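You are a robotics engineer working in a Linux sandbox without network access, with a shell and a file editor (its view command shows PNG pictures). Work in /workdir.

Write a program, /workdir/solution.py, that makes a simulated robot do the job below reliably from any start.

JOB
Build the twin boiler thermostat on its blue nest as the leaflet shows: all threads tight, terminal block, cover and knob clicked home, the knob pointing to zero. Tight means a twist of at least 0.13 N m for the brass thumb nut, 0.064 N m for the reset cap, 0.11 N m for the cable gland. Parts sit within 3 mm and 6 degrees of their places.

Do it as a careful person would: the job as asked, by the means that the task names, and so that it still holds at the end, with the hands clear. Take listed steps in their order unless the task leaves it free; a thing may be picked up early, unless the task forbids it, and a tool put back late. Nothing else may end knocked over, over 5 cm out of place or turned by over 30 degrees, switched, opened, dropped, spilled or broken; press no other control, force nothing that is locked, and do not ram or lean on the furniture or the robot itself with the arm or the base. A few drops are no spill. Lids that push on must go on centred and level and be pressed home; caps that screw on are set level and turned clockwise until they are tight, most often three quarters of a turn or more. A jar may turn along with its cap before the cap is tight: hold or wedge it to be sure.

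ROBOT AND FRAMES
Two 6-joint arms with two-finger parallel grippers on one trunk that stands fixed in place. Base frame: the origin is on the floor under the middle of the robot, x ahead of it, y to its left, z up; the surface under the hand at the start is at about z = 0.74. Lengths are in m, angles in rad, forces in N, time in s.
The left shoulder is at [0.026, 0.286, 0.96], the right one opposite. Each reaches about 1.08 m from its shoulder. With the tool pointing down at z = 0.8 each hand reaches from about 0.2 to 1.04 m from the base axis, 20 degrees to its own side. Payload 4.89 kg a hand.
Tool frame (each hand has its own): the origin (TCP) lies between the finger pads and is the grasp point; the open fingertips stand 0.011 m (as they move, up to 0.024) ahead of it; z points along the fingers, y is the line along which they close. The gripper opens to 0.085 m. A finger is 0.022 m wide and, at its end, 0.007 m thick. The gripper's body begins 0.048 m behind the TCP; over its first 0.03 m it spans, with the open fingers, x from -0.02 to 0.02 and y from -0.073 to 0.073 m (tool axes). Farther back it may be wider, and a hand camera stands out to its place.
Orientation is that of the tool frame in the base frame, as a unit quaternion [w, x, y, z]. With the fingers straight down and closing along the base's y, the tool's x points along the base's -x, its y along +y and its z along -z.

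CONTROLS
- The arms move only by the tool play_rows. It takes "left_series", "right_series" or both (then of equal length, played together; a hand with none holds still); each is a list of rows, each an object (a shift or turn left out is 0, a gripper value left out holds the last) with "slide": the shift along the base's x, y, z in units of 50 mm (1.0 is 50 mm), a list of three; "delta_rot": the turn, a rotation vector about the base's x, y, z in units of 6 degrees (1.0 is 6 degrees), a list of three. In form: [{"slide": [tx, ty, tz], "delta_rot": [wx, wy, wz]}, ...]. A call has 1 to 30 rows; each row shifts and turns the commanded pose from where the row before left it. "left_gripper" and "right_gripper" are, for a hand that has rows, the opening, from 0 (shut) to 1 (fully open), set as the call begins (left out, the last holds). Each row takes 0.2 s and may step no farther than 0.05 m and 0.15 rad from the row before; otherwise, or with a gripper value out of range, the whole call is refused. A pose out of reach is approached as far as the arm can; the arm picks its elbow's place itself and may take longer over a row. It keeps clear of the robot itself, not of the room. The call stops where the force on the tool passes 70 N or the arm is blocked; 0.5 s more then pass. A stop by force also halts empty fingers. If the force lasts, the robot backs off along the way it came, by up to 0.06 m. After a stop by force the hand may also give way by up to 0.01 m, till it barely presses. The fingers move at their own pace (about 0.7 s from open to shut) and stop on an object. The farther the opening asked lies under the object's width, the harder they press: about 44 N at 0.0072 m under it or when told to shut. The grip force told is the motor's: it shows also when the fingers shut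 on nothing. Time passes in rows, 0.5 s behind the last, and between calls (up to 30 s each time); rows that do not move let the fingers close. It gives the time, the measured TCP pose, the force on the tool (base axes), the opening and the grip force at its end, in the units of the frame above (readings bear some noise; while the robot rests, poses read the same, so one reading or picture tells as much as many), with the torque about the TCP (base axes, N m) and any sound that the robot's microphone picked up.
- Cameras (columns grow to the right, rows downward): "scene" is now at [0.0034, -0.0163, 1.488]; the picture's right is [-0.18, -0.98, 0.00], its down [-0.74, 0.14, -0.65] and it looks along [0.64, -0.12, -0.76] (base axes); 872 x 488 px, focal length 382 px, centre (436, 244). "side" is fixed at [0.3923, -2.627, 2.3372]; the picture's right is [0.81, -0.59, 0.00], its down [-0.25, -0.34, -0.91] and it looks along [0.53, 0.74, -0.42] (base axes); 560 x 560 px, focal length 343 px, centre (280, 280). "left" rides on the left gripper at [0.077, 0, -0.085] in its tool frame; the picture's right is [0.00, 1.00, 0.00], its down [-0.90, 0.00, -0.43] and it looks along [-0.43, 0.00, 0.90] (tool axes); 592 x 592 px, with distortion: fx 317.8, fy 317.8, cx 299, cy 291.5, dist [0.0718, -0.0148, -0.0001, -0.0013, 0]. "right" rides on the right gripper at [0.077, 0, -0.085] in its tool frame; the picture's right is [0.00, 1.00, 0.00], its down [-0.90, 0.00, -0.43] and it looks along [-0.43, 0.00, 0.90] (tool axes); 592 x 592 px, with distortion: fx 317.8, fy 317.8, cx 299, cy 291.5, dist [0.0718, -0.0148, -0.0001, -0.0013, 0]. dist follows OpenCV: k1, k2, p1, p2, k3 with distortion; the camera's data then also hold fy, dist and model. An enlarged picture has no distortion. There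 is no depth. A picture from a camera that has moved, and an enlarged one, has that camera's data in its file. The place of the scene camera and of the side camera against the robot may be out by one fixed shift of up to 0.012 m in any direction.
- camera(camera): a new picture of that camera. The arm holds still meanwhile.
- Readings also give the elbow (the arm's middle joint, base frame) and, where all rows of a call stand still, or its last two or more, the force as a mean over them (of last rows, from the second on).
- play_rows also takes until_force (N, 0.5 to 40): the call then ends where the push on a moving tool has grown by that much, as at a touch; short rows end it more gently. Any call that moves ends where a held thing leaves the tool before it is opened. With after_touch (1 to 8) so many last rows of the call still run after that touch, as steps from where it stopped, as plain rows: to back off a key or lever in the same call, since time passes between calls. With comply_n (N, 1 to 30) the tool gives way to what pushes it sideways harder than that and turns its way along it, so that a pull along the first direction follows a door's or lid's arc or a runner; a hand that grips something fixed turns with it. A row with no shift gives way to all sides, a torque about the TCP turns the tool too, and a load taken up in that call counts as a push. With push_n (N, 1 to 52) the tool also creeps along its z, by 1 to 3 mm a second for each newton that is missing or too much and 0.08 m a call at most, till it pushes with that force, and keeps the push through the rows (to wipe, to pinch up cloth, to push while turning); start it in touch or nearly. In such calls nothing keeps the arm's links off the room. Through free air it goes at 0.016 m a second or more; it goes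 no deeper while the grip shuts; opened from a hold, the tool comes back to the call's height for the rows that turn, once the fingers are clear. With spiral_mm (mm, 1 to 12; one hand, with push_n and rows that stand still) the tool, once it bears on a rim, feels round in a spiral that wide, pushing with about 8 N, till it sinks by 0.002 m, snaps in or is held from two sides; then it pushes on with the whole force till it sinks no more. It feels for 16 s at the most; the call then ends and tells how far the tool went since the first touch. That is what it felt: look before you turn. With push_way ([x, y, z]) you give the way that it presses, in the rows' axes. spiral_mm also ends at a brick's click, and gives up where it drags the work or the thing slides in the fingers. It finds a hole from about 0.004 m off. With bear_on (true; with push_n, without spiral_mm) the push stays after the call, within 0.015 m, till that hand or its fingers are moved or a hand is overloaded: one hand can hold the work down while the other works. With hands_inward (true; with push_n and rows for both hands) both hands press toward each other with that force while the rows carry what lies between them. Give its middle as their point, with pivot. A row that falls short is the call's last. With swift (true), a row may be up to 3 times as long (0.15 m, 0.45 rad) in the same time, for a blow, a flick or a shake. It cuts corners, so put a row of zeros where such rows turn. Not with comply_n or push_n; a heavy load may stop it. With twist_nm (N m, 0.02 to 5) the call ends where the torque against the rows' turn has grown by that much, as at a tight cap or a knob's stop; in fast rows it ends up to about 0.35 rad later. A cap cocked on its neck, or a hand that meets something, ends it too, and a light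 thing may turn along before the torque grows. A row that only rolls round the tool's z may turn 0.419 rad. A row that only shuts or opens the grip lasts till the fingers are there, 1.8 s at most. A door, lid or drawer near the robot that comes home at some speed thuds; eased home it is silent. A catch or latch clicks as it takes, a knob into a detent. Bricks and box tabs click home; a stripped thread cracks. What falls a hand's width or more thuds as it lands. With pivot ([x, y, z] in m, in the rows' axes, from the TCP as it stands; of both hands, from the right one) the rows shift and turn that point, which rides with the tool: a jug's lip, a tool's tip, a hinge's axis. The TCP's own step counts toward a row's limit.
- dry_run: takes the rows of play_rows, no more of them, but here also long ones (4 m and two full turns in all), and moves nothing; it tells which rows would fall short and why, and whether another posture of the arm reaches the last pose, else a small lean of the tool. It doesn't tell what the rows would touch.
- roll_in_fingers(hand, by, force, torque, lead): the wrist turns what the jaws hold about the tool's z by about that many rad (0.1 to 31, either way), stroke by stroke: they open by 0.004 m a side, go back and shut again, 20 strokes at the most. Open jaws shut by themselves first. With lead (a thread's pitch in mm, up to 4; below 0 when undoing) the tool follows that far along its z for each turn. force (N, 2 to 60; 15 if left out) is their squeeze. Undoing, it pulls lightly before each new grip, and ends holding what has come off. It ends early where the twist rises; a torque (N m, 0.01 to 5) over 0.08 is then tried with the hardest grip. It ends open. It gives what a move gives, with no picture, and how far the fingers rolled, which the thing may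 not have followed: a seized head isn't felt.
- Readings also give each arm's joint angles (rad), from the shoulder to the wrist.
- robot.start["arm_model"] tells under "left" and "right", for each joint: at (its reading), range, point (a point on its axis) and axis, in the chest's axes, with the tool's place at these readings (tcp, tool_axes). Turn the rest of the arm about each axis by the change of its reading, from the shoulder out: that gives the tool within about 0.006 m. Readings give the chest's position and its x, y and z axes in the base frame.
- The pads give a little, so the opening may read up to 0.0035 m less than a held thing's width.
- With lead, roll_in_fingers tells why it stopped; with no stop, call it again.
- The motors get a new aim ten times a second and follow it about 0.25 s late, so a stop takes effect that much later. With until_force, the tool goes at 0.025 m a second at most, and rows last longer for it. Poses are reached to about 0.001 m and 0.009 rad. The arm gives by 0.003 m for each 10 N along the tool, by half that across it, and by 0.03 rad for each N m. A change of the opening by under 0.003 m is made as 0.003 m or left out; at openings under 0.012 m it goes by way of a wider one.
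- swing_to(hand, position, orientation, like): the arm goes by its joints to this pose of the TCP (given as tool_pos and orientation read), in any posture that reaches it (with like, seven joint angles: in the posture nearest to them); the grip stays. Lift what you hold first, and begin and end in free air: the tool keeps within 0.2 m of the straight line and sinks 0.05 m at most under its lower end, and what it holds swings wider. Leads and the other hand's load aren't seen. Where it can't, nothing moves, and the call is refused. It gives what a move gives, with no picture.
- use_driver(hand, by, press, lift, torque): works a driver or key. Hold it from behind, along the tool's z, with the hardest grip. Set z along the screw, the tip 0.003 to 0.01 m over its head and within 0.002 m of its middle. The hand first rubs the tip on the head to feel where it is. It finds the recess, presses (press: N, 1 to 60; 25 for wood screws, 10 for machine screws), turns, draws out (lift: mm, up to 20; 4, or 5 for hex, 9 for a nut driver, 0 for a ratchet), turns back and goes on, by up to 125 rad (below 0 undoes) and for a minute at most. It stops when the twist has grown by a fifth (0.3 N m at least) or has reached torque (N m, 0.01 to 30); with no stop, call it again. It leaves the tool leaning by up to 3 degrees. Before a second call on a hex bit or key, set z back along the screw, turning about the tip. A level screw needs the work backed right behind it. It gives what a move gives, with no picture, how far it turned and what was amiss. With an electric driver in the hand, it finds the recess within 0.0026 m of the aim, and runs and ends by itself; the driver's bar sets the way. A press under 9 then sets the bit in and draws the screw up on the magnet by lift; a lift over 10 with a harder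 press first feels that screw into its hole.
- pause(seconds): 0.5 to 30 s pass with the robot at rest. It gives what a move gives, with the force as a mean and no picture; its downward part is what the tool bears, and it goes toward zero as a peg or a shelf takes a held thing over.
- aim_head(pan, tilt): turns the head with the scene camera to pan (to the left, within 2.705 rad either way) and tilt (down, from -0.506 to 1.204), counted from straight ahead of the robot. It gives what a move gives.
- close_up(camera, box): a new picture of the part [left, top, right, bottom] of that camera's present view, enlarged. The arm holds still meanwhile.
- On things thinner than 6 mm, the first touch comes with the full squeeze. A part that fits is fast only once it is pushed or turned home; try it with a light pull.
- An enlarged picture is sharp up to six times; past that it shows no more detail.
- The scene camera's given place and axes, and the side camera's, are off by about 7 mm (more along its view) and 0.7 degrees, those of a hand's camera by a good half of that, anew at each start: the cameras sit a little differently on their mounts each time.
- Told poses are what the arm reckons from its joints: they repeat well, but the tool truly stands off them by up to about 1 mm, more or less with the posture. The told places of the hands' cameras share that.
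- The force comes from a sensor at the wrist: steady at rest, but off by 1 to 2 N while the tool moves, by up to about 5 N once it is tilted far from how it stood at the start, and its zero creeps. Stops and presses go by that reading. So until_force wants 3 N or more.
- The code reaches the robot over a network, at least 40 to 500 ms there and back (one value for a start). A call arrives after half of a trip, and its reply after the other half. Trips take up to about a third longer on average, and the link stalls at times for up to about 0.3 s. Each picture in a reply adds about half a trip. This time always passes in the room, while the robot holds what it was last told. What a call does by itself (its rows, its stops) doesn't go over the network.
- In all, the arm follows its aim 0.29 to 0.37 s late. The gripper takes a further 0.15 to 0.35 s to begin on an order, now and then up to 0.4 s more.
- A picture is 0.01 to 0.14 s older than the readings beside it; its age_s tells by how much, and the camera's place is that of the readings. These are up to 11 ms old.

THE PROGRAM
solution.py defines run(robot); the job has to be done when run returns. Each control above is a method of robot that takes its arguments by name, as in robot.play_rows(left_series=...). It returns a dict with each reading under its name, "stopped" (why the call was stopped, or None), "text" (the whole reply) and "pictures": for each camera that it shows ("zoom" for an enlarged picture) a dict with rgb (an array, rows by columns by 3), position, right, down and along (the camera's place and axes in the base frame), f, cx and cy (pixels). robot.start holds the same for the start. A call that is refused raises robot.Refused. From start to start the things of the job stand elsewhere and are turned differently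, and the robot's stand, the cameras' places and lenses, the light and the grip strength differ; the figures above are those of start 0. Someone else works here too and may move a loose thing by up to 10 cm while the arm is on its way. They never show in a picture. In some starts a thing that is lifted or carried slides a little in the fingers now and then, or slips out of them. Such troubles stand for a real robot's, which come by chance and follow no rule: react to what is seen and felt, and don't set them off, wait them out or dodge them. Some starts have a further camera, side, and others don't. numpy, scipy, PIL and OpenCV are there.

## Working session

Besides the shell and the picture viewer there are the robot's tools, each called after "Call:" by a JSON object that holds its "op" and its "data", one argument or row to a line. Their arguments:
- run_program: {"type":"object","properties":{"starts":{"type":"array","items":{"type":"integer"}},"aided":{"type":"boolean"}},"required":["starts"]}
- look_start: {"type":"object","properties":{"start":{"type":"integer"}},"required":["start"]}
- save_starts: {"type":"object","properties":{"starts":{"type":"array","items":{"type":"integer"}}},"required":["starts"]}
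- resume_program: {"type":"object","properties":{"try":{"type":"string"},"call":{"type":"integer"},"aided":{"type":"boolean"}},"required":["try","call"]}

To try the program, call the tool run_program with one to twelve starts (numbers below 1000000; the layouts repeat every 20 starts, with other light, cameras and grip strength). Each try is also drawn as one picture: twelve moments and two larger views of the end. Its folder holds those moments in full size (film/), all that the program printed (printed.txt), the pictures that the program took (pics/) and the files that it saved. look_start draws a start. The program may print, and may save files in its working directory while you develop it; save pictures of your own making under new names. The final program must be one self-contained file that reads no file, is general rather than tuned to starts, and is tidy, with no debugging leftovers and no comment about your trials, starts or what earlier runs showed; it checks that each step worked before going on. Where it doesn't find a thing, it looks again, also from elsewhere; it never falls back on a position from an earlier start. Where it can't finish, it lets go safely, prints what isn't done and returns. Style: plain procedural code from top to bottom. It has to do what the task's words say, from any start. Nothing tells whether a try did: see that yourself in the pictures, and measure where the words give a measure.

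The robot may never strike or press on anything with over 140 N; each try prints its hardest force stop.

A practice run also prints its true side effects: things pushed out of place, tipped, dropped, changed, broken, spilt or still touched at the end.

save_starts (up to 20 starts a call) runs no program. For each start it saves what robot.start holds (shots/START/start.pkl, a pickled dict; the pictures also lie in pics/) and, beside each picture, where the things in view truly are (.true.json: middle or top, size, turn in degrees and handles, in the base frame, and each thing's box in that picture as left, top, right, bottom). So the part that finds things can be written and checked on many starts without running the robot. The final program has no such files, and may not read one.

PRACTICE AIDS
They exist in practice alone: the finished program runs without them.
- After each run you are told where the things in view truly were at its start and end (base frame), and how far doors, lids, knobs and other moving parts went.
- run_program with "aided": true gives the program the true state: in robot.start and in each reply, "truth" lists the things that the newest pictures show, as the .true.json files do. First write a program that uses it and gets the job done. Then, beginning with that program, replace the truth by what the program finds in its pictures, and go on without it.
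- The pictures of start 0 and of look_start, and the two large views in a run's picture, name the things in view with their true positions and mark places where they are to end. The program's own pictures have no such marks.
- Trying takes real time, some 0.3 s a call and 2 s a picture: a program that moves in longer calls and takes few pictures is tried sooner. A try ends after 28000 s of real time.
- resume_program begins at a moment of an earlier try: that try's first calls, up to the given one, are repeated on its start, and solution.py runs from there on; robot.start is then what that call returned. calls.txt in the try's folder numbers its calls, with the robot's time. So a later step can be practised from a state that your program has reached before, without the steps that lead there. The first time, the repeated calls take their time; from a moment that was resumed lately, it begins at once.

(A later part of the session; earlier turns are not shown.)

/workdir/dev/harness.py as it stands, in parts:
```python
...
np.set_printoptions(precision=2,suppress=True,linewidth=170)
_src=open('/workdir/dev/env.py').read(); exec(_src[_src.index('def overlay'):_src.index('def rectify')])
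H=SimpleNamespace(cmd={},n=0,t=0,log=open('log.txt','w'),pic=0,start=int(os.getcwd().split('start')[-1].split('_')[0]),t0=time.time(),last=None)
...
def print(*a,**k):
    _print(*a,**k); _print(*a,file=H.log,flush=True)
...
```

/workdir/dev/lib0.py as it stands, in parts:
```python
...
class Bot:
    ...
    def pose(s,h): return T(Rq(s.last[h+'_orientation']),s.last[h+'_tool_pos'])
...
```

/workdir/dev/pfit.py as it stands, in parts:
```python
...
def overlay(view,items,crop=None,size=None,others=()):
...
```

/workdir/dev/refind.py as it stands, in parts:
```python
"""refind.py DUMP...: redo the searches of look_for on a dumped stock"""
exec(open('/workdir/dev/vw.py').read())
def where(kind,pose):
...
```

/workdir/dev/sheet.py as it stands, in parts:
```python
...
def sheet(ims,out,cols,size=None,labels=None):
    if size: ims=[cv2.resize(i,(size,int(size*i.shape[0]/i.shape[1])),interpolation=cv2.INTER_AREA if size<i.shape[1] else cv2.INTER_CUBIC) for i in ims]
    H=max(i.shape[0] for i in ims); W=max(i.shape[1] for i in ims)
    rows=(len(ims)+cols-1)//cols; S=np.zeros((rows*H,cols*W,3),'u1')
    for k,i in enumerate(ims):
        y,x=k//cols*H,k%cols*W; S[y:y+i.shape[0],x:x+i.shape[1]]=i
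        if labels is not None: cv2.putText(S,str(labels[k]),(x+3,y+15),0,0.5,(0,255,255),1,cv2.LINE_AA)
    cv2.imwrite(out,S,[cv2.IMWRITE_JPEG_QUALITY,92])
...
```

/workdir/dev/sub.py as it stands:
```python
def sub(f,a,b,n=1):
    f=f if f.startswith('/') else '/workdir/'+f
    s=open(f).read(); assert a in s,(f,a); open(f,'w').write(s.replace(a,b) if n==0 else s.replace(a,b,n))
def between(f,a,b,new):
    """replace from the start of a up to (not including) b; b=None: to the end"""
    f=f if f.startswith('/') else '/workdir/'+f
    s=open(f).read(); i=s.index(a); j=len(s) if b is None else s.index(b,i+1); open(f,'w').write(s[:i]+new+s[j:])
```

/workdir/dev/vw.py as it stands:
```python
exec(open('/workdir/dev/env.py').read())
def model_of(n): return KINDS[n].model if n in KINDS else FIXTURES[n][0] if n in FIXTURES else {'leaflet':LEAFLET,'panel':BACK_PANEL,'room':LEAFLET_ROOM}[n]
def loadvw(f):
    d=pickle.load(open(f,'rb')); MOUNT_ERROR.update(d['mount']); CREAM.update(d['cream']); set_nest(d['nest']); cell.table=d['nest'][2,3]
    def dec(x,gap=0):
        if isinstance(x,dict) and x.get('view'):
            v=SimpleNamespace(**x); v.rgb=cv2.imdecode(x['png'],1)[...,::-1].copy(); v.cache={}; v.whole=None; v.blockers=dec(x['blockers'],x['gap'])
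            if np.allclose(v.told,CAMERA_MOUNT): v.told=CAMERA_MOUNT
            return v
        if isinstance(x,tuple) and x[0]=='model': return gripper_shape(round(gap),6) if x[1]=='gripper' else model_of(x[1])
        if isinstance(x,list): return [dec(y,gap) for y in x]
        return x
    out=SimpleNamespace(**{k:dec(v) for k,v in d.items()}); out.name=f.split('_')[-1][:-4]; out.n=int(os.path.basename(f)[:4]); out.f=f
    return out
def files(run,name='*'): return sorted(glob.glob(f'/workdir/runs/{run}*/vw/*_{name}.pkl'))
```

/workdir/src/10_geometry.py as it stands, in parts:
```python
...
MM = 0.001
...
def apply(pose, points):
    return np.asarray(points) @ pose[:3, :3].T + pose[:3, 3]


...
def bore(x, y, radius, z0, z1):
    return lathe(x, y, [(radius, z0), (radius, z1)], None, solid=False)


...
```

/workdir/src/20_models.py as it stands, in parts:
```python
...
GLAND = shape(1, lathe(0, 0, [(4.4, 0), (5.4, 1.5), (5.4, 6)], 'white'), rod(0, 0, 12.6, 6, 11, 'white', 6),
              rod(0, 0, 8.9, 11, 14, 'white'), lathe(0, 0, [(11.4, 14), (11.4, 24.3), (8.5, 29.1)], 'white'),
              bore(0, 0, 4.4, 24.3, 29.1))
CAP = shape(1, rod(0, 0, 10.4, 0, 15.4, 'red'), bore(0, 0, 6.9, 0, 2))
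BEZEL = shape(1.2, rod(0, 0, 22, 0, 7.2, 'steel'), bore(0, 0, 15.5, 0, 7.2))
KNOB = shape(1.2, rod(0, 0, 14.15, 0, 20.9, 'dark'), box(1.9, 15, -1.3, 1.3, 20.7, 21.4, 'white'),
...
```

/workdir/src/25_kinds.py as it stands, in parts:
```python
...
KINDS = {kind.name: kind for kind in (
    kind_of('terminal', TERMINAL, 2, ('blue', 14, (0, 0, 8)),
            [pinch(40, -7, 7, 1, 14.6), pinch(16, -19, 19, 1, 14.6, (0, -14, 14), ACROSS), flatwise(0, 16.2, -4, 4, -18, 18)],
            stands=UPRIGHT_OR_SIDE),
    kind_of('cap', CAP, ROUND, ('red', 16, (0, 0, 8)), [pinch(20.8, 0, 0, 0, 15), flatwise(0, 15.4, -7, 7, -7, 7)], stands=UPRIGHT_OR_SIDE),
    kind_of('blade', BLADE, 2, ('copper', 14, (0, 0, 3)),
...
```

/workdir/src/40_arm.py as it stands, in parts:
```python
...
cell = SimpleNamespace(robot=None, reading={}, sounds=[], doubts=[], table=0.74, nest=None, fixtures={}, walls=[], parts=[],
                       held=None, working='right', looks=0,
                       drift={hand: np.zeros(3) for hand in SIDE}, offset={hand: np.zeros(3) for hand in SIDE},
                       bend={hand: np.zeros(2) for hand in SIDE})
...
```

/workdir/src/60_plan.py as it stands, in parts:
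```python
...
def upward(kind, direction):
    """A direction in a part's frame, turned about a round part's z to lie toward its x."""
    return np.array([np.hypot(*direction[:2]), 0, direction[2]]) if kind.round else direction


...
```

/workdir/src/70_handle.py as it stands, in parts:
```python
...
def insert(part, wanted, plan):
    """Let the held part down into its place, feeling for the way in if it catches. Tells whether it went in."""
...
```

View /workdir/view/s.jpg

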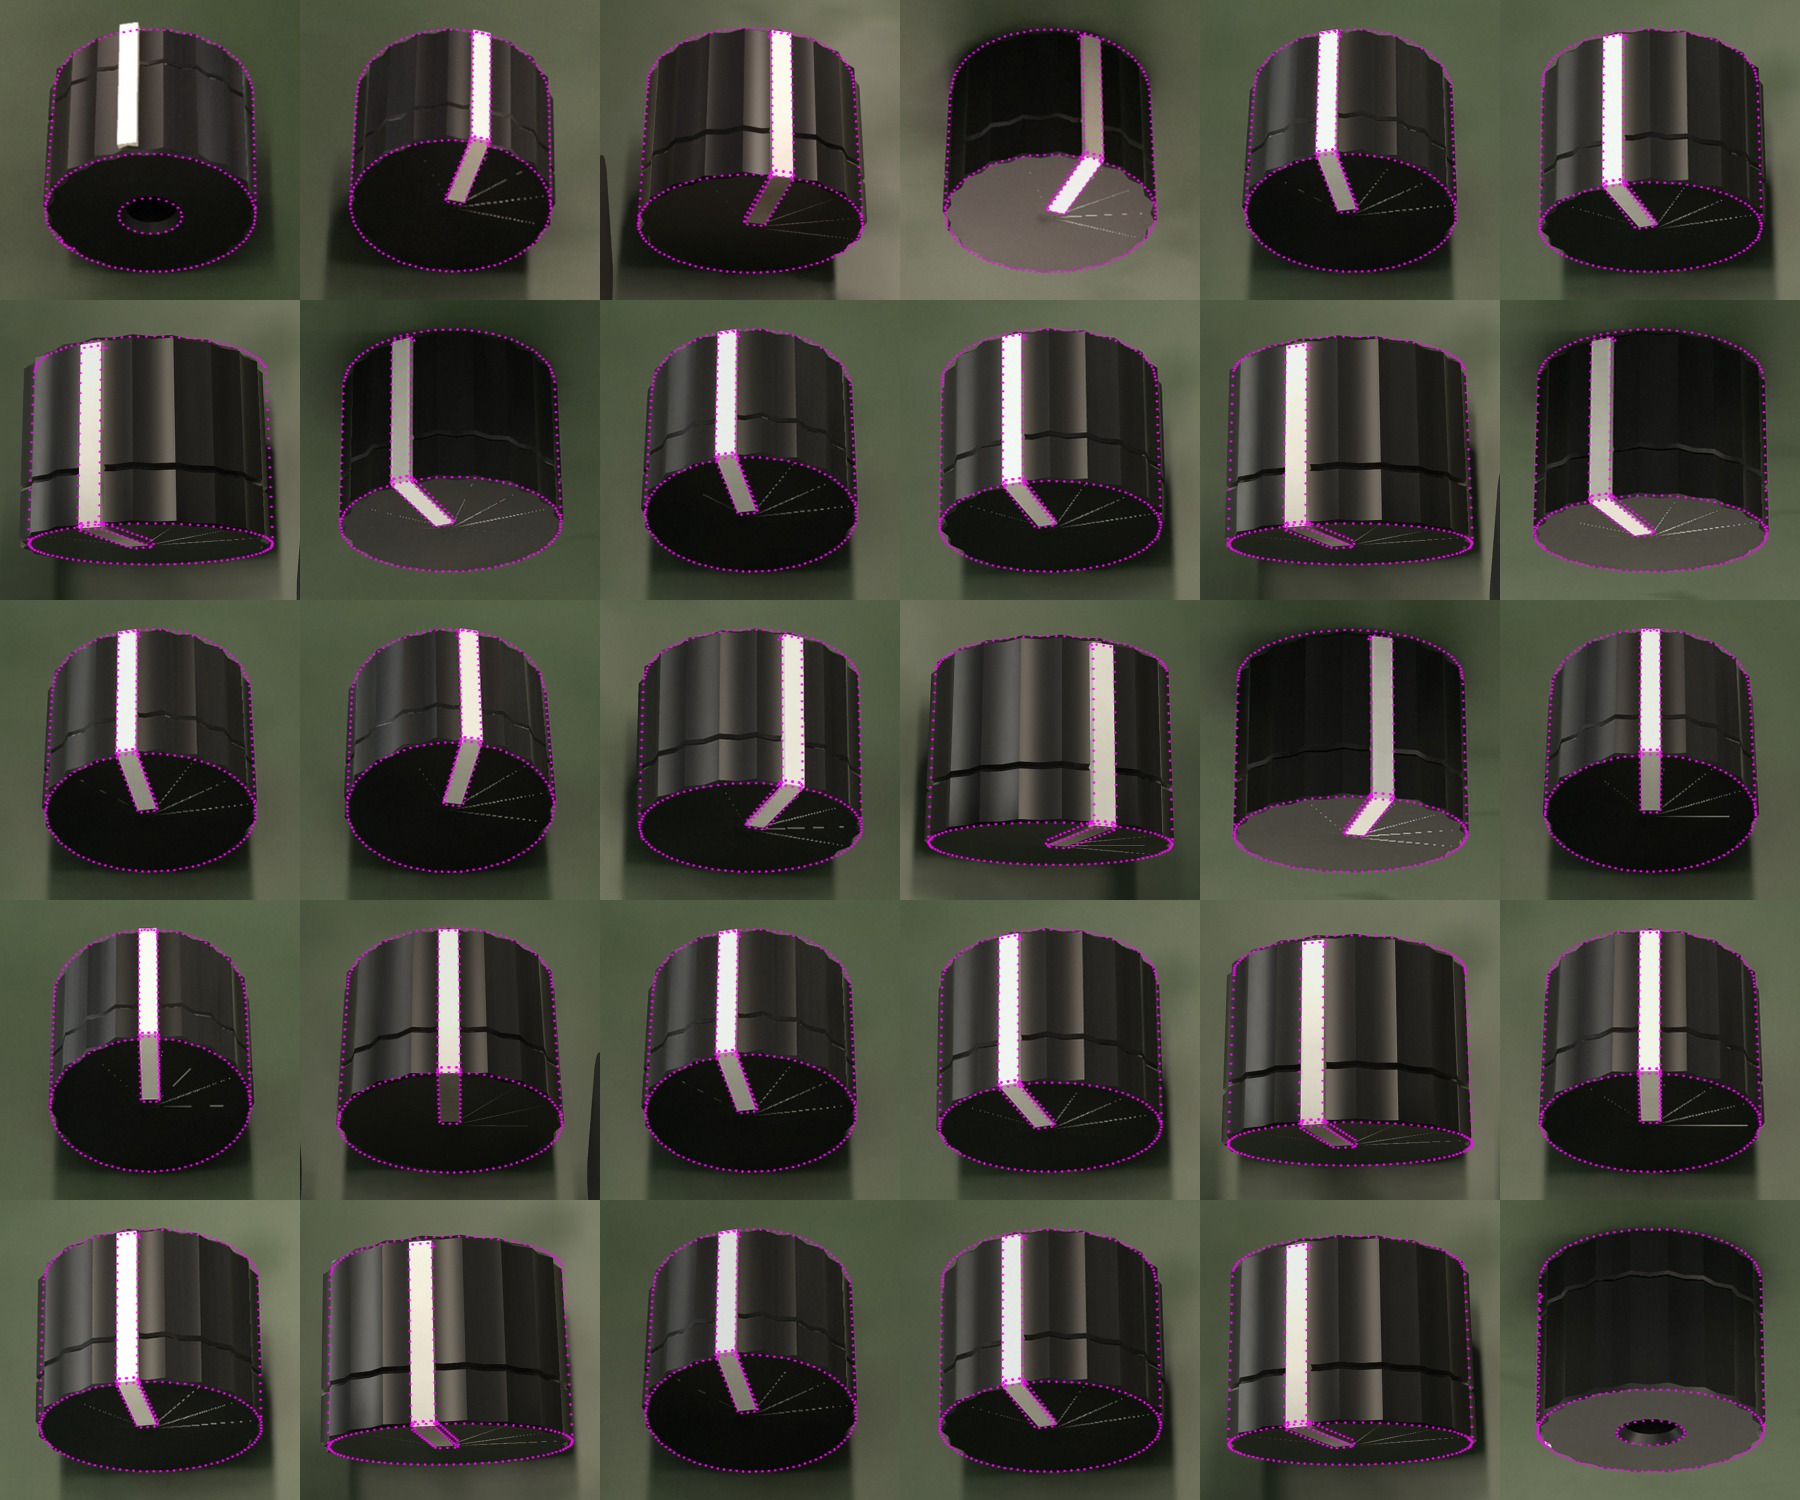

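```bash
cd /workdir; for r in runs/015_* runs/016_* runs/023_start7[234678]; do echo $r $(grep -h "fit knob in hand" $r/log.txt | tail -1 | cut -c1-110) '|' $(grep -h "fit knob v1" $r/log.txt | tail -1| cut -c1-110); done | head -30; grep -n -B8 -A6 "TAKE FAILED gland" runs/023_start72/log.txt runs/023_start76/log.txt | cut -c1-230 | head -80
```

```text
runs/015_start42 fit knob in hand v1 d[-0.17 -0.56 0.01] r[-0.05 0.2 -0.6 ] s0.65 at [-0.08 0.03 20.84] | fit knob v1 d[ 0.22 -0.71 0. ] r[ 0.66 0.06 -0.43] s0.78
runs/015_start44 fit knob in hand v1 d[-0.15 -0.06 0.02] r[ 0.1 0.04 -0.09] s0.63 at [-0.55 -0.13 20.85] | fit knob v1 d[0.91 0.87 0. ] r[-1.03 -0.61 0.04] s0.79
runs/015_start45 fit knob in hand v1 d[0.23 0.25 0.05] r[0.01 0.1 0.04] s0.58 at [ 0. 0.17 21.35] | fit knob v1 d[-0.15 -0.09 0. ] r[-0.57 -0.37 -0.22] s0.80
runs/015_start46 fit knob in hand v1 d[ 0.25 -0.38 0.05] r[-0.04 0.04 -0.28] s0.62 at [ 0.66 0.13 20.51] | fit knob v1 d[ 0.57 0.48 -0. ] r[0.57 0.22 0.37] s0.81
runs/015_start47 |
runs/015_start48 |
runs/015_start49 fit knob in hand v1 d[0.14 0.17 0.04] r[-0.04 0.1 -0.55] s0.67 at [-0.25 0.33 20.01] | fit knob v1 d[-0.02 -0.51 0. ] r[ 0.53 0.4 -0.02] s0.81
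runs/015_start54 |
runs/016_start56 fit knob in hand v1 d[-0.01 -0.71 0.01] r[-0.11 0.21 0.16] s0.66 at [ 0.7 -0.29 20.68] | fit knob v1 d[ 1.01 -0.42 0. ] r[ 0.43 -0.42 0.7 ] s0.77
runs/016_start57 fit knob in hand v1 d[ 0.02 -0.21 0.03] r[-0.03 0.19 -0.04] s0.64 at [-0.27 0.08 20.4 ] | fit knob v1 d[ 0.99 -0.1 0. ] r[ 0.27 0.1 -0. ] s0.81
runs/016_start58 fit knob in hand v1 d[-0.1 -0.02 0.01] r[0.09 0.14 0.33] s0.61 at [-0.36 0.11 20.87] | fit knob v1 d[ 0.62 0.27 -0. ] r[-0.5 -0.89 -0.29] s0.78
runs/016_start59 fit knob in hand v1 d[ 0.06 -0.23 0.02] r[ 0.02 0.12 -0.24] s0.63 at [-0.29 0.17 20.18] | fit knob v1 d[-0.18 1.16 0. ] r[-0.59 0.35 0.39] s0.78
runs/016_start60 fit knob in hand v1 d[-0.19 -0.4 0. ] r[ 0.02 0.17 -0.08] s0.66 at [-0.39 0.14 20.83] | fit knob v1 d[ 0.36 0.28 -0. ] r[ 0.41 -0.16 0.16] s0.80
runs/016_start61 fit knob in hand v1 d[0.18 0.64 0.04] r[-0.03 0.08 0.24] s0.60 at [-0.56 0.31 20.84] | fit knob v1 d[1.06 0.73 0. ] r[ 0.07 0.17 -0.65] s0.75
runs/016_start62 fit knob in hand v1 d[0.1 0.21 0.05] r[-0.01 0.17 0.14] s0.64 at [ 0.38 0. 21.07] | fit knob v1 d[-0.02 -0.26 0. ] r[0.6 0.13 0.78] s0.80
runs/016_start63 fit knob in hand v1 d[-0.27 -0.31 -0.01] r[-0.06 0.16 0.3 ] s0.61 at [-0.14 0.06 20.76] | fit knob v1 d[0.32 0.25 0. ] r[-0.23 -0.45 -0.56] s0.78
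runs/023_start72 fit knob in hand v1 d[-0.27 0.16 -0. ] r[0.07 0.05 0.13] s0.61 at [-0.51 0.48 21.61] | fit knob v1 d[0.58 0.28 0. ] r[-0.47 0.06 0.66] s0.78
runs/023_start73 fit knob in hand v1 d[-0.06 -0.26 0.01] r[ 0.06 0.09 -0.06] s0.57 at [-0.33 0.08 20.79] | fit knob v1 d[ 0.05 -0.35 0. ] r[-0.48 -0.38 -0.8 ] s0.78
runs/023_start74 fit knob in hand v1 d[0.05 0.02 0.03] r[ 0.13 0.05 -0.65] s0.58 at [-0.45 -0.21 20.72] | fit knob v1 d[ 0.46 0.29 -0. ] r[-0.62 -0.41 -1.04] s0.78
runs/023_start76 fit knob in hand v1 d[0.15 0.05 0.03] r[-0. 0.17 -0.05] s0.62 at [ 0.03 -0.15 19.95] | fit knob v1 d[0.99 0.04 0. ] r[ 0.71 -0.16 0.16] s0.76
runs/023_start77 fit knob in hand v1 d[-0.18 0.1 -0. ] r[-0.04 0.24 0.3 ] s0.61 at [ 0.41 0.23 20.79] | fit knob v1 d[ 0.12 -0.12 0. ] r[ 0.55 -0.15 1.24] s0.78
runs/023_start78 fit knob in hand v1 d[ 0.22 -0.25 0.05] r[ 0.04 0.13 -0.18] s0.54 at [-0.01 0.18 20.59] | fit knob v1 d[0.88 1.04 0.01] r[-0.26 -0.15 -1.06] s0.73
runs/023_start72/log.txt-1384-      pic e[-0.32 -0.35  0.3 ][-0.17  0.02  0.24]
runs/023_start72/log.txt-1385-      fit gland v1 d[-0.11  0.08 -1.76] r[-1.87 -1.91  0.17] s0.66
runs/023_start72/log.txt-1386-    #673 1485.8 play_rows {'right_series': 3} -> [216.53  99.53  61.81] F[-0.3  0.3  2.4] Tz-0.020 gap29.2 g0 e[ 0.33 -0.57  0.11][-0.22 -0.01  0.14] 
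runs/023_start72/log.txt-1387-    #674 1488.2 play_rows {'right_series': 7, 'until_force': 6.0} -> [216.64 123.93  38.11] F[-0.2  0.4  2.3] Tz-0.050 gap29.2 g0 e[ 0.04 -0.34  0.32][-0.26 -0.05  0.05] 
runs/023_start72/log.txt-1388-      pic e[ 0.04 -0.34  0.32][-0.26 -0.05  0.05]
runs/023_start72/log.txt-1389-      fit gland v1 d[ 1.81 -1.19 -1.17] r[0.08 0.08 0.67] s0.25
runs/023_start72/log.txt-1390-    #676 1490.2 play_rows {'right_series': 1, 'right_gripper': 0.339} -> [216.57 123.73  38.59] F[-0.4  0.4  2.5] Tz-0.030 gap29.2 g0 e[-0.06 -0.34  0.42][-0.26 -0.05  0.05] 
runs/023_start72/log.txt-1391-    #677 1492.6 play_rows {'right_series': 7} -> [217.41  58.61  99.79] F[ 0.2 -0.3  1.8] Tz-0.030 gap29.2 g0 e[-0.27 -0.46 -0.16][-0.26 -0.05  0.05] 
runs/023_start72/log.txt:1392:    [677 t1493 r2243] TAKE FAILED gland lost
runs/023_start72/log.txt-1393-    [677 t1493 r2243] LOOK FOR gland [216. 149.  11.] up[ 1.   -0.   -0.05] 
runs/023_start72/log.txt-1394-    #678 1498.3 play_rows {'right_series': 21, 'right_gripper': 1.0} -> [144.82  35.11 191.72] F[ 0.3 -0.3  1.4] Tz-0.060 gap85.3 g0 e[-0.17 -0.42  0.59][0.09 0.26 0.31] 
runs/023_start72/log.txt-1395-      pic e[-0.17 -0.42  0.59][0.09 0.26 0.31]
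runs/023_start72/log.txt-1396-    #680 1502.2 play_rows {'right_series': 10, 'right_gripper': 1.0} -> [ 40.26 168.8  147.02] F[ 0.8 -0.9  1.5] Tz-0.130 gap85.3 g0 e[ 0.25 -0.3   0.37][ 0.02 -0.1   0.06] 
runs/023_start72/log.txt-1397-      pic e[ 0.25 -0.3   0.37][ 0.02 -0.1   0.06]
runs/023_start72/log.txt-1398-    #682 1508.1 play_rows {'right_series': 16, 'right_gripper': 1.0} -> [287.2  264.57 190.84] F[ 0.1 -0.9 -0.4] Tz0.030 gap85.3 g0 e[ 1.04 -0.47  0.19][ 0.21 -0.03  0.07] 
--
runs/023_start76/log.txt-1452-      pic e[ 0.26  0.31 -0.39][-0.26  0.24  0.17]
runs/023_start76/log.txt-1453-      fit gland v1 d[ 0.61  0.28 -1.84] r[-0.71  1.28  0.08] s0.84
runs/023_start76/log.txt-1454-    #733 1472.9 play_rows {'right_series': 2} -> [ 215.6  -102.02   70.96] F[-0.3 -2.4  0.6] Tz-0.190 gap29.2 g0 e[-0.18  0.23  0.32][-0.23  0.22  0.27] 
runs/023_start76/log.txt-1455-    #734 1475.4 play_rows {'right_series': 8, 'until_force': 6.0} -> [ 224.49 -117.82   39.66] F[-0.6 -2.7  0.7] Tz-0.200 gap29.2 g0 e[-0.31  0.15 -0.49][-0.09  0.22  0.34] 
runs/023_start76/log.txt-1456-      pic e[-0.31  0.15 -0.49][-0.09  0.22  0.34]
runs/023_start76/log.txt-1457-      fit gland v1 d[0.97 0.26 0.1 ] r[-1.09  1.97  0.13] s0.30
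runs/023_start76/log.txt-1458-    #736 1476.9 play_rows {'right_series': 1, 'right_gripper': 0.339} -> [ 224.37 -117.59   39.8 ] F[-0.4 -2.6  0.6] Tz-0.210 gap29.2 g0 e[-0.21  0.25 -0.39][-0.17  0.2   0.47] 
runs/023_start76/log.txt-1459-    #737 1479.2 play_rows {'right_series': 7} -> [204.59 -82.78 104.2 ] F[ 0.  -3.1  0.2] Tz-0.250 gap29.2 g0 e[-0.17  0.84 -0.25][-0.14  0.1   0.48] 
runs/023_start76/log.txt:1460:    [737 t1479 r2330] TAKE FAILED gland lost
runs/023_start76/log.txt-1461-    [737 t1479 r2330] LOOK FOR gland [ 236. -138.   11.] up[ 1.   -0.01 -0.03] 
runs/023_start76/log.txt-1462-    #738 1486.5 play_rows {'right_series': 30, 'right_gripper': 1.0} -> [ 161.24 -235.26  153.41] F[ 1.4 -1.7 -0.7] Tz0.000 gap85.3 g0 e[-0.67  0.85  0.46][0.1  0.18 0.18] 
runs/023_start76/log.txt-1463-    #739 1488.9 play_rows {'right_series': 8, 'right_gripper': 1.0} -> [ 150.63 -275.24  165.59] F[ 1.6 -0.9 -1.1] Tz-0.020 gap85.3 g0 e[-0.43 -0.   -0.21][-0.29  0.18  0.17] 
runs/023_start76/log.txt-1464-      pic e[-0.43 -0.   -0.21][-0.29  0.18  0.17]
runs/023_start76/log.txt-1465-    #741 1493.0 play_rows {'right_series': 13, 'right_gripper': 1.0} -> [ 71.46 -35.32 197.33] F[-0.7 -3.4 -0.3] Tz-0.180 gap85.3 g0 e[-0.46  0.07 -0.23][ 0.27 -0.   -0.16] 
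runs/023_start76/log.txt-1466-      pic e[-0.46  0.07 -0.23][ 0.27 -0.   -0.16]
```

```bash
cd /workdir && export OMP_NUM_THREADS=1 OPENBLAS_NUM_THREADS=1 && grep -h "fit gland v[12] " runs/023_start7*/log.txt runs/016*/log.txt | awk '{print}' | cut -c1-80 | sort -t'[' -k2 | awk 'NR%1==0' | grep -E "d\[[^]]*-?[1-9]\.[0-9]+ *\] r" | head -40; python3 - <<'E'
exec(open('/workdir/dev/vw.py').read())
ims=[]
for r,a,b in(('023_start72',670,700),('023_start76',730,760)):
  for f in files(r,'gland'):
    d=loadvw(f)
    if a<=d.n<=b and not d.ride:
        im=overlay(d.views[-1],[(GLAND,d.new)],1.2,360,rad=10); cv2.putText(im,f'{d.n} v{len(d.views)} z{(apply(d.pose,GLAND.middle)[2]-cell.table)*1000:.1f}>{(apply(d.new,GLAND.middle)[2]-cell.table)*1000:.1f} {d.pose[2,:3].round(2)}',(3,14),0,.45,(0,255,255),1); ims.append(im)
sheet(ims[:20],'/workdir/view/s.jpg',5,360)
print(np.unique(np.round([upward(KINDS['gland'],s) for s in KINDS['gland'].sides],3),axis=0))
E
```

```text
      fit gland v2 d[ 0.01  0.05 -1.2 ] r[ 1.41 -0.36  0.02] s0.82
      fit gland v1 d[ 0.02 -0.12 -1.09] r[-0.98 -0.88 -0.01] s0.81
      fit gland v1 d[ 0.05  0.53 -2.15] r[ 0.46 -1.46  0.03] s0.85
      fit gland v2 d[ 0.06 -0.41 -1.7 ] r[-1.43 -0.29 -0.01] s0.86
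      fit gland v1 d[ 0.1   0.35 -1.11] r[ 1.28 -0.32 -0.12] s0.78
      fit gland v1 d[ 0.11 -0.26 -2.02] r[-1.05 -1.08 -0.41] s0.84
      fit gland v1 d[ 0.28 -0.2  -1.5 ] r[-0.5   1.61  0.47] s0.49
      fit gland v1 d[ 0.35 -0.9  -1.66] r[-1.19 -1.08 -0.68] s0.82
      fit gland v1 d[ 0.37  0.23 -1.42] r[-0.27 -0.24  0.28] s0.55
      fit gland v2 d[ 0.39 -0.14 -1.69] r[-1.24 -1.26  0.17] s0.83
      fit gland v1 d[ 0.61  0.28 -1.84] r[-0.71  1.28  0.08] s0.84
      fit gland v1 d[ 0.61 -0.19 -1.59] r[0.15 0.15 0.09] s0.51
      fit gland v1 d[ 0.63  0.26 -1.82] r[-0.42 -1.39  0.09] s0.77
      fit gland v2 d[ 0.78  0.51 -1.16] r[ 0.23 -0.43 -0.65] s0.56
      fit gland v1 d[ 0.86  0.39 -1.71] r[-0.68  1.25  0.24] s0.85
      fit gland v1 d[ 1.21  0.58 -2.17] r[-0.69  1.25  0.15] s0.86
      fit gland v1 d[ 1.31 -0.05 -1.06] r[-0.01 -1.62  0.08] s0.87
      fit gland v1 d[ 1.81 -1.19 -1.17] r[0.08 0.08 0.67] s0.25
      fit gland v2 d[ 2.17 -2.28 -1.62] r[ 0.37  0.38 -0.08] s0.39
      fit gland v2 d[ 2.92  0.98 -1.74] r[ 1.05 -3.27  0.12] s0.38
      fit gland v1 d[-0.05 -0.19 -1.56] r[-0.97 -0.98 -0.16] s0.83
      fit gland v2 d[-0.08  0.05 -1.05] r[-0.81  1.45 -0.1 ] s0.71
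      fit gland v1 d[-0.09  0.9  -1.43] r[-0.69  1.52  0.55] s0.86
      fit gland v1 d[-0.11  0.08 -1.76] r[-1.87 -1.91  0.17] s0.66
      fit gland v1 d[-0.12 -0.12 -1.43] r[ 0.34  1.14 -0.15] s0.51
      fit gland v2 d[-0.12 -0.4  -1.47] r[-1.28  0.16 -0.02] s0.69
      fit gland v1 d[-0.27 -0.29 -1.37] r[-0.63  1.35  0.03] s0.78
      fit gland v2 d[-0.28 -0.19 -1.56] r[-0.6  1.4 -0. ] s0.82
      fit gland v2 d[-0.29  0.19 -1.65] r[-0.01 -0.05  0.14] s0.63
      fit gland v1 d[-0.35  0.43 -1.26] r[-1.2  -1.23 -0.14] s0.84
      fit gland v1 d[-0.57  0.38 -1.1 ] r[-1.11 -0.24 -0.4 ] s0.89
      fit gland v2 d[-0.58  0.26 -1.43] r[-0.55 -0.49 -0.61] s0.64
      fit gland v2 d[-0.61 -0.45 -1.79] r[-0.58  1.08  0.49] s0.77
[[ 0.     0.    -1.   ]
 [ 0.     0.     1.   ]
 [ 0.679  0.     0.734]
 [ 0.998  0.     0.067]
 [ 1.     0.     0.   ]]
```

View /workdir/view/s.jpg

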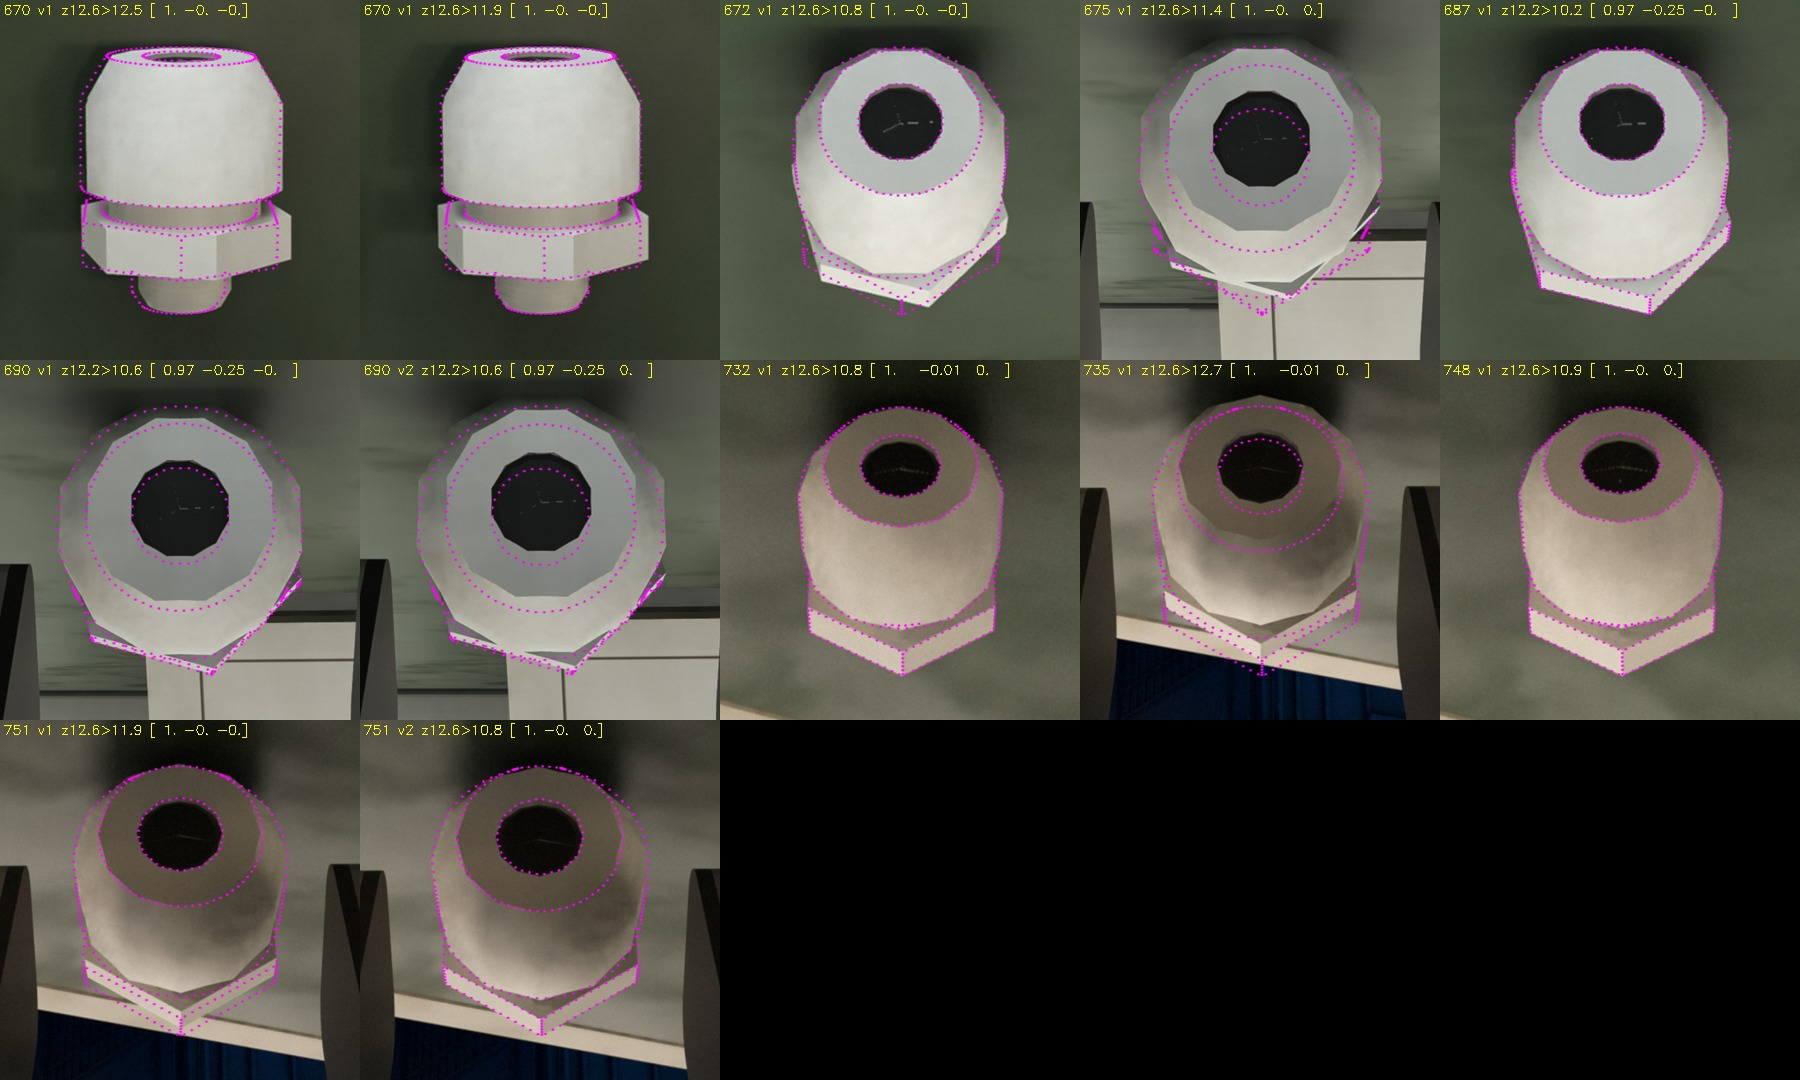

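```bash
cd /workdir && export OMP_NUM_THREADS=1 OPENBLAS_NUM_THREADS=1 && python3 - <<'E'
import sys; sys.path.insert(0,'dev')
from sub import *
sub('src/20_models.py',"""              bore(0, 0, 4.4, 24.3, 29.1))
""","""              bore(0, 0, 4.4, 24.3, 29.1))
GLAND.corners = GLAND.corners[np.linalg.norm(GLAND.corners[:, :2], axis=1) < 12 * MM]  # It rests on its round body.
""")
exec(open('/workdir/dev/env.py').read())
print(np.unique(np.round([upward(KINDS['gland'],s) for s in KINDS['gland'].sides],3),axis=0), GLAND.skin.mean(0))
E
grep -n "pin" runs/023_start77/printed.txt | cut -c1-200; awk '/#33[0-9] /,/#38[0-9] /' runs/023_start77/log.txt | grep -v "pic e" | cut -c1-250 | head -90
```

```text
[[ 0.     0.    -1.   ]
 [ 0.     0.     1.   ]
 [ 0.902  0.     0.431]
 [ 1.     0.     0.   ]] [0.    0.    0.015]
48:  [309 t675 r1000] pin [-469. -117.   10.] up[-0.    0.01  1.  ] left w12 z15.3 0>0 way1.0 to SEAT 1s
49:    [316 t689 r1010] TAKE FAILED pin lost
50:    [316 t689 r1010] LOOK FOR pin [-469. -117.   10.] up[-0.  0.  1.] 
51:      search pin 1s None
52:      search pin anyhow 3s e0.64 c0.93 [-502. -200.    6.] up[ 0.69  0.72 -0.04]
54:  [324 t706 r1032] pin [-502. -200.    6.] up[ 0.69  0.72 -0.  ] left w12 z10.5 15>1 way1.0 to [-450.   90.    5.] up[0.96 0.   0.28] 4s
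55:  [343 t746 r1075] pin [-452.   90.    5.] up[0.67 0.69 0.26] left w12 z14.6 60>15 way1.0 to pin cups 5s
56:      insert pin True h[10.89, 0.89] off[-7.59 -2.87] calls2
57:      stayed pin False  []
58:    [373 t810 r1137] PUT FAILED pin lost
59:    [373 t810 r1137] LOOK FOR pin [-385.  -74.   22.] up[-0. -0.  1.] tumbled
60:      search pin 1s None
61:      search pin anyhow 3s e0.58 c0.92 [-379. -100.    6.] up[ 0.94 -0.33 -0.06]
63:  [381 t830 r1162] pin [-379. -100.    6.] up[ 0.94 -0.33 -0.  ] left w12 z10.9 30>14 way1.0 to [-450.   90.    5.] up[0.96 0.   0.28] 5s
64:  [400 t869 r1199] pin [-449.   87.    5.] up[ 0.91 -0.32  0.27] left w12 z12.9 44>30 way1.0 to pin cups 5s
65:      insert pin True h[13.05, 0.64] off[0.18 2.18] calls2
66:  [422 t913 r1245] pin [-386.  -25.   22.] up[ 0.01 -0.01  1.  ] left w12 z16.3 1>0 way1.0 to SEAT 1s
67:      insert pin True h[-1.0] off[-0.48 -0.52] calls1
68:  [443 t946 r1283] pin [-449. -147.   10.] up[0. 0. 1.] left w12 z15.3 0>0 way1.0 to SEAT 1s
69:      insert pin True h[0.12] off[0.16 0.57] calls1
    #330 725.1 play_rows {'left_series': 4, 'until_force': 6.0} -> [-499.   -192.88   27.76] F[-1.2  0.3  0.6] Tz-0.020 gap17.5 g0 e[ 0.99 -0.86  0.72][0.35 0.12 0.26] 
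    #331 726.6 play_rows {'left_series': 1, 'left_gripper': 0.0} -> [-499.1  -192.78   27.76] F[-1.4  0.7  0.8] Tz0.000 gap11.2 g45 e[ 1.09 -0.76  0.72][-0.14  0.1   0.21] 
      fit pin in hand v1 d[-0.12 -0.55 -0.03] r[ 0.13  0.01 -0.49] s0.72 at [ 0.95  0.14 23.74]
    #333 729.5 play_rows {'left_series': 7} -> [-499.81 -193.11   97.79] F[-0.9  0.  -0.1] Tz-0.030 gap11.2 g44 e[ 0.99 -0.46  0.82][-0.11  0.21  0.21] 
    #334 733.9 play_rows {'left_series': 16} -> [-450.18   89.72  103.49] F[-1.4  0.2  1. ] Tz0.000 gap11.2 g45 e[ 0.56 -0.62  0.6 ][-0.11 -0.13 -0.1 ] 
      group v1 d[ 0.11  0.02 -0.18] r[-0.02 -0.16  0.11] s0.65
      group v1 d[ 0.31  0.05 -0.58] r[0.01 0.65 0.03] s0.64
      group v1 d[ 0.23  0.03 -0.28] r[-0.03  1.44  0.12] s0.58
      group v1 d[ 0.17  0.04 -0.59] r[0.02 1.36 0.04] s0.56
      in hand pin True scores [] pads[-0.  0.  0.] r[-0.  0.  0.] n718 gap11.2
    #336 736.2 play_rows {'left_series': 3} -> [-450.62   90.05   51.89] F[-0.7  0.5  0.8] Tz0.000 gap11.2 g45 e[ 0.48 -0.39  0.89][-0.12 -0.2   0.12] 
    #337 737.9 play_rows {'left_series': 4, 'until_force': 6.0} -> [-450.52   90.25   36.79] F[-0.4  0.3  1.3] Tz0.000 gap11.2 g44 e[ 0.6  -0.26  1.08][-0.13 -0.11  0.35] 
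      group v1 d[ 0.08  0.03 -0.13] r[-0.01 -0.16  0.09] s0.60
      group v1 d[ 0.29  0.07 -0.59] r[ 0.02  0.8  -0.02] s0.60
      group v1 d[ 0.11  0.06 -0.5 ] r[ 0.04  1.01 -0.01] s0.53
      group v1 d[ 0.05  0.04 -0.16] r[-0.02  0.7   0.1 ] s0.53
      in hand pin True scores [] pads[-0.  0.  0.] r[-0.  0.  0.] n718 gap11.2
    #339 739.8 play_rows {'left_series': 1} -> [-450.48   90.06   36.35] F[-0.3  0.3  0.9] Tz0.020 gap11.2 g45 e[ 0.53 -0.18  0.82][-0.14 -0.01  0.08] 
    #340 741.6 play_rows {'left_series': 5, 'until_force': 4} -> [-450.38   90.06   28.25] F[-0.9  0.8  1.7] Tz0.010 gap11.2 g45 e[ 0.46 -0.19  7.47][-0.15  0.09 -0.18]! {'stopped': 'stopped in row 5 (left hand): the force on the tool changed by as m
      insert pin True h[-0.35] off[-0.16 -0.02] calls1
    #341 743.1 play_rows {'left_series': 1, 'left_gripper': 0.207} -> [-450.38   90.06   28.25] F[-0.8  0.6  1. ] Tz0.010 gap17.3 g0 e[0. 0. 0.][0. 0. 0.] 
    #342 745.5 play_rows {'left_series': 7} -> [-448.88   90.26   98.55] F[-0.6  0.4  0.6] Tz-0.010 gap17.3 g0 e[0.14 0.11 0.32][0. 0. 0.] 
      fit pin v1 d[-0.15  1.8   0.35] r[-1.87  0.24 -0.78] s0.69
      stayed pin True d[-0.15  1.8   0.3 ] r[-0.9   0.23 -0.79] []
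CHECKPOINT call 343 t 745.50
  [343 t746 r1075] pin [-452.   90.    5.] up[0.67 0.69 0.26] left w12 z14.6 60>15 way1.0 to pin cups 5s
    #344 753.9 play_rows {'left_series': 10, 'left_gripper': 0.207} -> [-605.62   91.66   98.31] F[-3.6 -2.3 -1.3] Tz0.510 gap17.3 g0 e[-0.04  0.55 -0.14][-0.05  0.24  0.31] 
      fit pin v1 d[ 0.17 -0.    0.12] r[-0.38  0.02 -0.05] s0.59
      fit pin v1 d[ 0.18 -0.92  0.2 ] r[-0.3   0.01 -0.01] s0.59
    #346 756.4 play_rows {'left_series': 5} -> [-516.92   90.13   49.46] F[-3.8 -2.2 -1.5] Tz0.540 gap17.3 g0 e[-0.96 -0.65  0.05][-0.    0.16  0.26] 
    #347 758.8 play_rows {'left_series': 7, 'until_force': 6.0} -> [-488.31   91.24   31.77] F[-3.9 -1.7 -1.6] Tz0.550 gap17.3 g0 e[-0.31 -0.19  0.13][0.04 0.08 0.21] 
      fit pin v1 d[-0.19 -0.64 -0.15] r[-0.36 -0.    0.02] s0.55
      fit pin v2 d[ 0.08 -0.09 -0.53] r[-1.24  0.02 -0.  ] s0.56
    #349 761.2 play_rows {'left_series': 5, 'until_force': 6.0} -> [-474.09   90.6    23.52] F[-3.7 -1.5 -1.5] Tz0.540 gap17.3 g0 e[ 0.03 -0.53  0.48][-0.07  0.08  0.11] 
    #350 762.7 play_rows {'left_series': 1, 'left_gripper': 0.0} -> [-474.19   90.6    23.52] F[-4.1 -1.3 -1.7] Tz0.590 gap11.5 g45 e[ 0.03 -0.43  0.48][-0.07  0.08  0.11] 
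      fit pin in hand v1 d[-0.41  0.15 -0.04] r[ 0.5   0.06 -0.13] s0.40 at [-5.21  0.45 29.67]
    #352 765.6 play_rows {'left_series': 7} -> [-474.13   90.42   93.58] F[-3.4 -2.2 -1.9] Tz0.510 gap11.5 g45 e[-0.07 -0.63  0.68][-0.07  0.08  0.11] 
    #353 769.9 play_rows {'left_series': 16} -> [-384.27  -87.53  117.99] F[-0.3  0.6  0.9] Tz-0.020 gap11.5 g45 e[-0.16 -0.57  1.24][ 0.09 -0.21  0.04] 
      group v1 d[-0.1  -0.03  0.13] r[ 0.15 -0.09 -0.05] s0.50
      group v1 d[ 0.15 -0.07 -0.12] r[ 0.11 -0.06 -0.04] s0.53
      group v1 d[-0.09 -0.12  0.12] r[ 0.17  0.97 -0.1 ] s0.56
      group v1 d[ 0.41 -0.07  0.08] r[ 0.02 -1.05  0.03] s0.50
      in hand pin True scores [] pads[-0.  0.  0.] r[-0.  0. -0.] n522 gap11.5
      group v1 d[0.83 0.4  0.  ] r[ 0.   -0.   -0.01] s0.74
    #356 772.5 play_rows {'left_series': 2} -> [-385.37  -86.71   82.12] F[-0.3  0.6  1. ] Tz0.010 gap11.5 g44 e[-0.02  0.12  0.25][-0.29  0.04  0.13] 
    #357 774.1 play_rows {'left_series': 3, 'until_force': 6.0} -> [-383.86  -86.81   67.93] F[-0.3  0.5  1.5] Tz-0.010 gap11.5 g45 e[ 0.03 -0.68  0.06][-0.2  -0.18  0.16] 
      group v1 d[-0.09 -0.01  0.12] r[ 0.17  0.23 -0.05] s0.53
      group v1 d[ 0.19 -0.07 -0.07] r[ 0.15 -0.25 -0.06] s0.55
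      group v1 d[ 0.22 -0.08 -0.21] r[ 0.2  -0.69 -0.12] s0.56
      group v1 d[ 0.28 -0.08  0.16] r[ 0.08  0.47 -0.01] s0.52
      in hand pin True scores [] pads[-0.  0.  0.] r[-0.  0. -0.] n522 gap11.5
      group v2 d[ 0.8   0.42 -0.  ] r[ 0.   -0.   -0.02] s0.71
    #360 776.4 play_rows {'left_series': 1} -> [-385.03  -87.19   68.71] F[-0.4  0.4  1.3] Tz0.010 gap11.5 g45 e[-0.27 -0.35  0.66][-0.1   0.19  0.2 ] 
    #361 778.1 play_rows {'left_series': 8, 'until_force': 8} -> [-384.93  -86.49   63.01] F[0.3 0.6 1.7] Tz-0.010 gap11.5 g45 e[ 0.13 -0.11 21.05][0.1  0.21 0.25]! {'stopped': 'stopped in row 5 (left hand): the force on the tool changed by as much a
    #362 786.4 play_rows {'left_series': 3, 'push_n': 10, 'spiral_mm': 4, 'push_way': [0, 0, -1]} -> [-381.82  -93.79   53.  ] F[-1.   0.5  3.3] Tz0.000 gap11.2 g44 e[ -7.3  -3.1 -10. ][-0.04  1.04 -0.58]! {'stopped': 'stopped in row 3 (left hand): i
       | left joints allow a turn about the tool's z of: [2.967, -3.142] / the left tool went since the first touch: [-0.0071, -0.0032, -0.0099] / stopped in row 3 (left hand): it sank and bears again, or is held from two sides; the commanded pose is
      insert pin True h[10.89, 0.89] off[-7.59 -2.87] calls2
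    #363 788.6 play_rows {'left_series': 1, 'left_gripper': 0.207} -> [-381.82  -93.79   53.  ] F[-0.6  0.5  1.5] Tz0.010 gap17.3 g0 e[0. 0. 0.][-0.   -0.11 -0.  ] 
    #364 790.9 play_rows {'left_series': 7} -> [-381.22 -109.89  120.4 ] F[0.1 0.6 0.5] Tz-0.010 gap17.3 g0 e[ 0.84  0.15 -0.52][-0.   -0.11 -0.  ] 
      fit pin v1 d[ 2.07 -0.62  0.  ] r[-0.04 -0.6  -0.  ] s0.17
    #366 797.2 play_rows {'left_series': 23, 'left_gripper': 1.0} -> [-408.75 -196.52  107.36] F[-0.3 -0.4  0.6] Tz0.090 gap85.3 g0 e[ 0.05 -0.19 -0.2 ][-0.01  0.16  0.01] 
    #368 801.4 play_rows {'left_series': 14, 'left_gripper': 1.0} -> [-510.1   -49.92  101.88] F[-2.7 -1.3 -0.8] Tz0.310 gap85.3 g0 e[ 0.17 -0.13  0.18][ 0.23 -0.21  0.2 ] 
    #370 805.5 play_rows {'left_series': 13, 'left_gripper': 1.0} -> [-361.86   47.64  106.42] F[-2.3 -0.2 -0.5] Tz-0.080 gap85.3 g0 e[ 0.55  0.06 -0.22][ 0.03 -0.01 -0.02] 
    #372 809.5 play_rows {'left_series': 13, 'left_gripper': 1.0} -> [-260.59  -98.49  102.44] F[0.2 0.7 0.6] Tz-0.030 gap85.3 g0 e[ 0.51 -0.06  0.02][-0.15 -0.01  0.1 ] 
      fit pin v4 d[ 1.83  1.58 -0.05] r[0.39 0.52 0.  ] s0.27
      stayed pin False  []
    [373 t810 r1137] PUT FAILED pin lost
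    [373 t810 r1137] LOOK FOR pin [-385.  -74.   22.] up[-0. -0.  1.] tumbled
    #374 817.2 play_rows {'left_series': 29, 'left_gripper': 1.0} -> [-531.11 -145.38  165.61] F[-1.9 -0.7 -0.1] Tz0.270 gap85.3 g0 e[ 0.34 -0.16  0.01][-0.03  0.1   0.03] 
    #376 820.6 play_rows {'left_series': 10, 'left_gripper': 1.0} -> [-523.68   34.5   146.59] F[-3.3 -1.2 -1.3] Tz0.250 gap85.3 g0 e[-0.33 -0.69 -0.31][ 0.31 -0.03  0.12] 
    #378 825.3 play_rows {'left_series': 16, 'left_gripper': 1.0} -> [-240.54   -2.63  166.37] F[-0.7  0.9  0. ] Tz-0.060 gap85.3 g0 e[0.24 0.1  0.3 ][-0.02 -0.11  0.03] 
    #380 829.7 play_rows {'left_series': 14, 'left_gripper': 1.0} -> [-302.12 -244.46  128.84] F[0.4 0.1 1.1] Tz0.000 gap85.3 g0 e[-0.44 -0.53 -0.15][-0.11  0.17 -0.04] 
```

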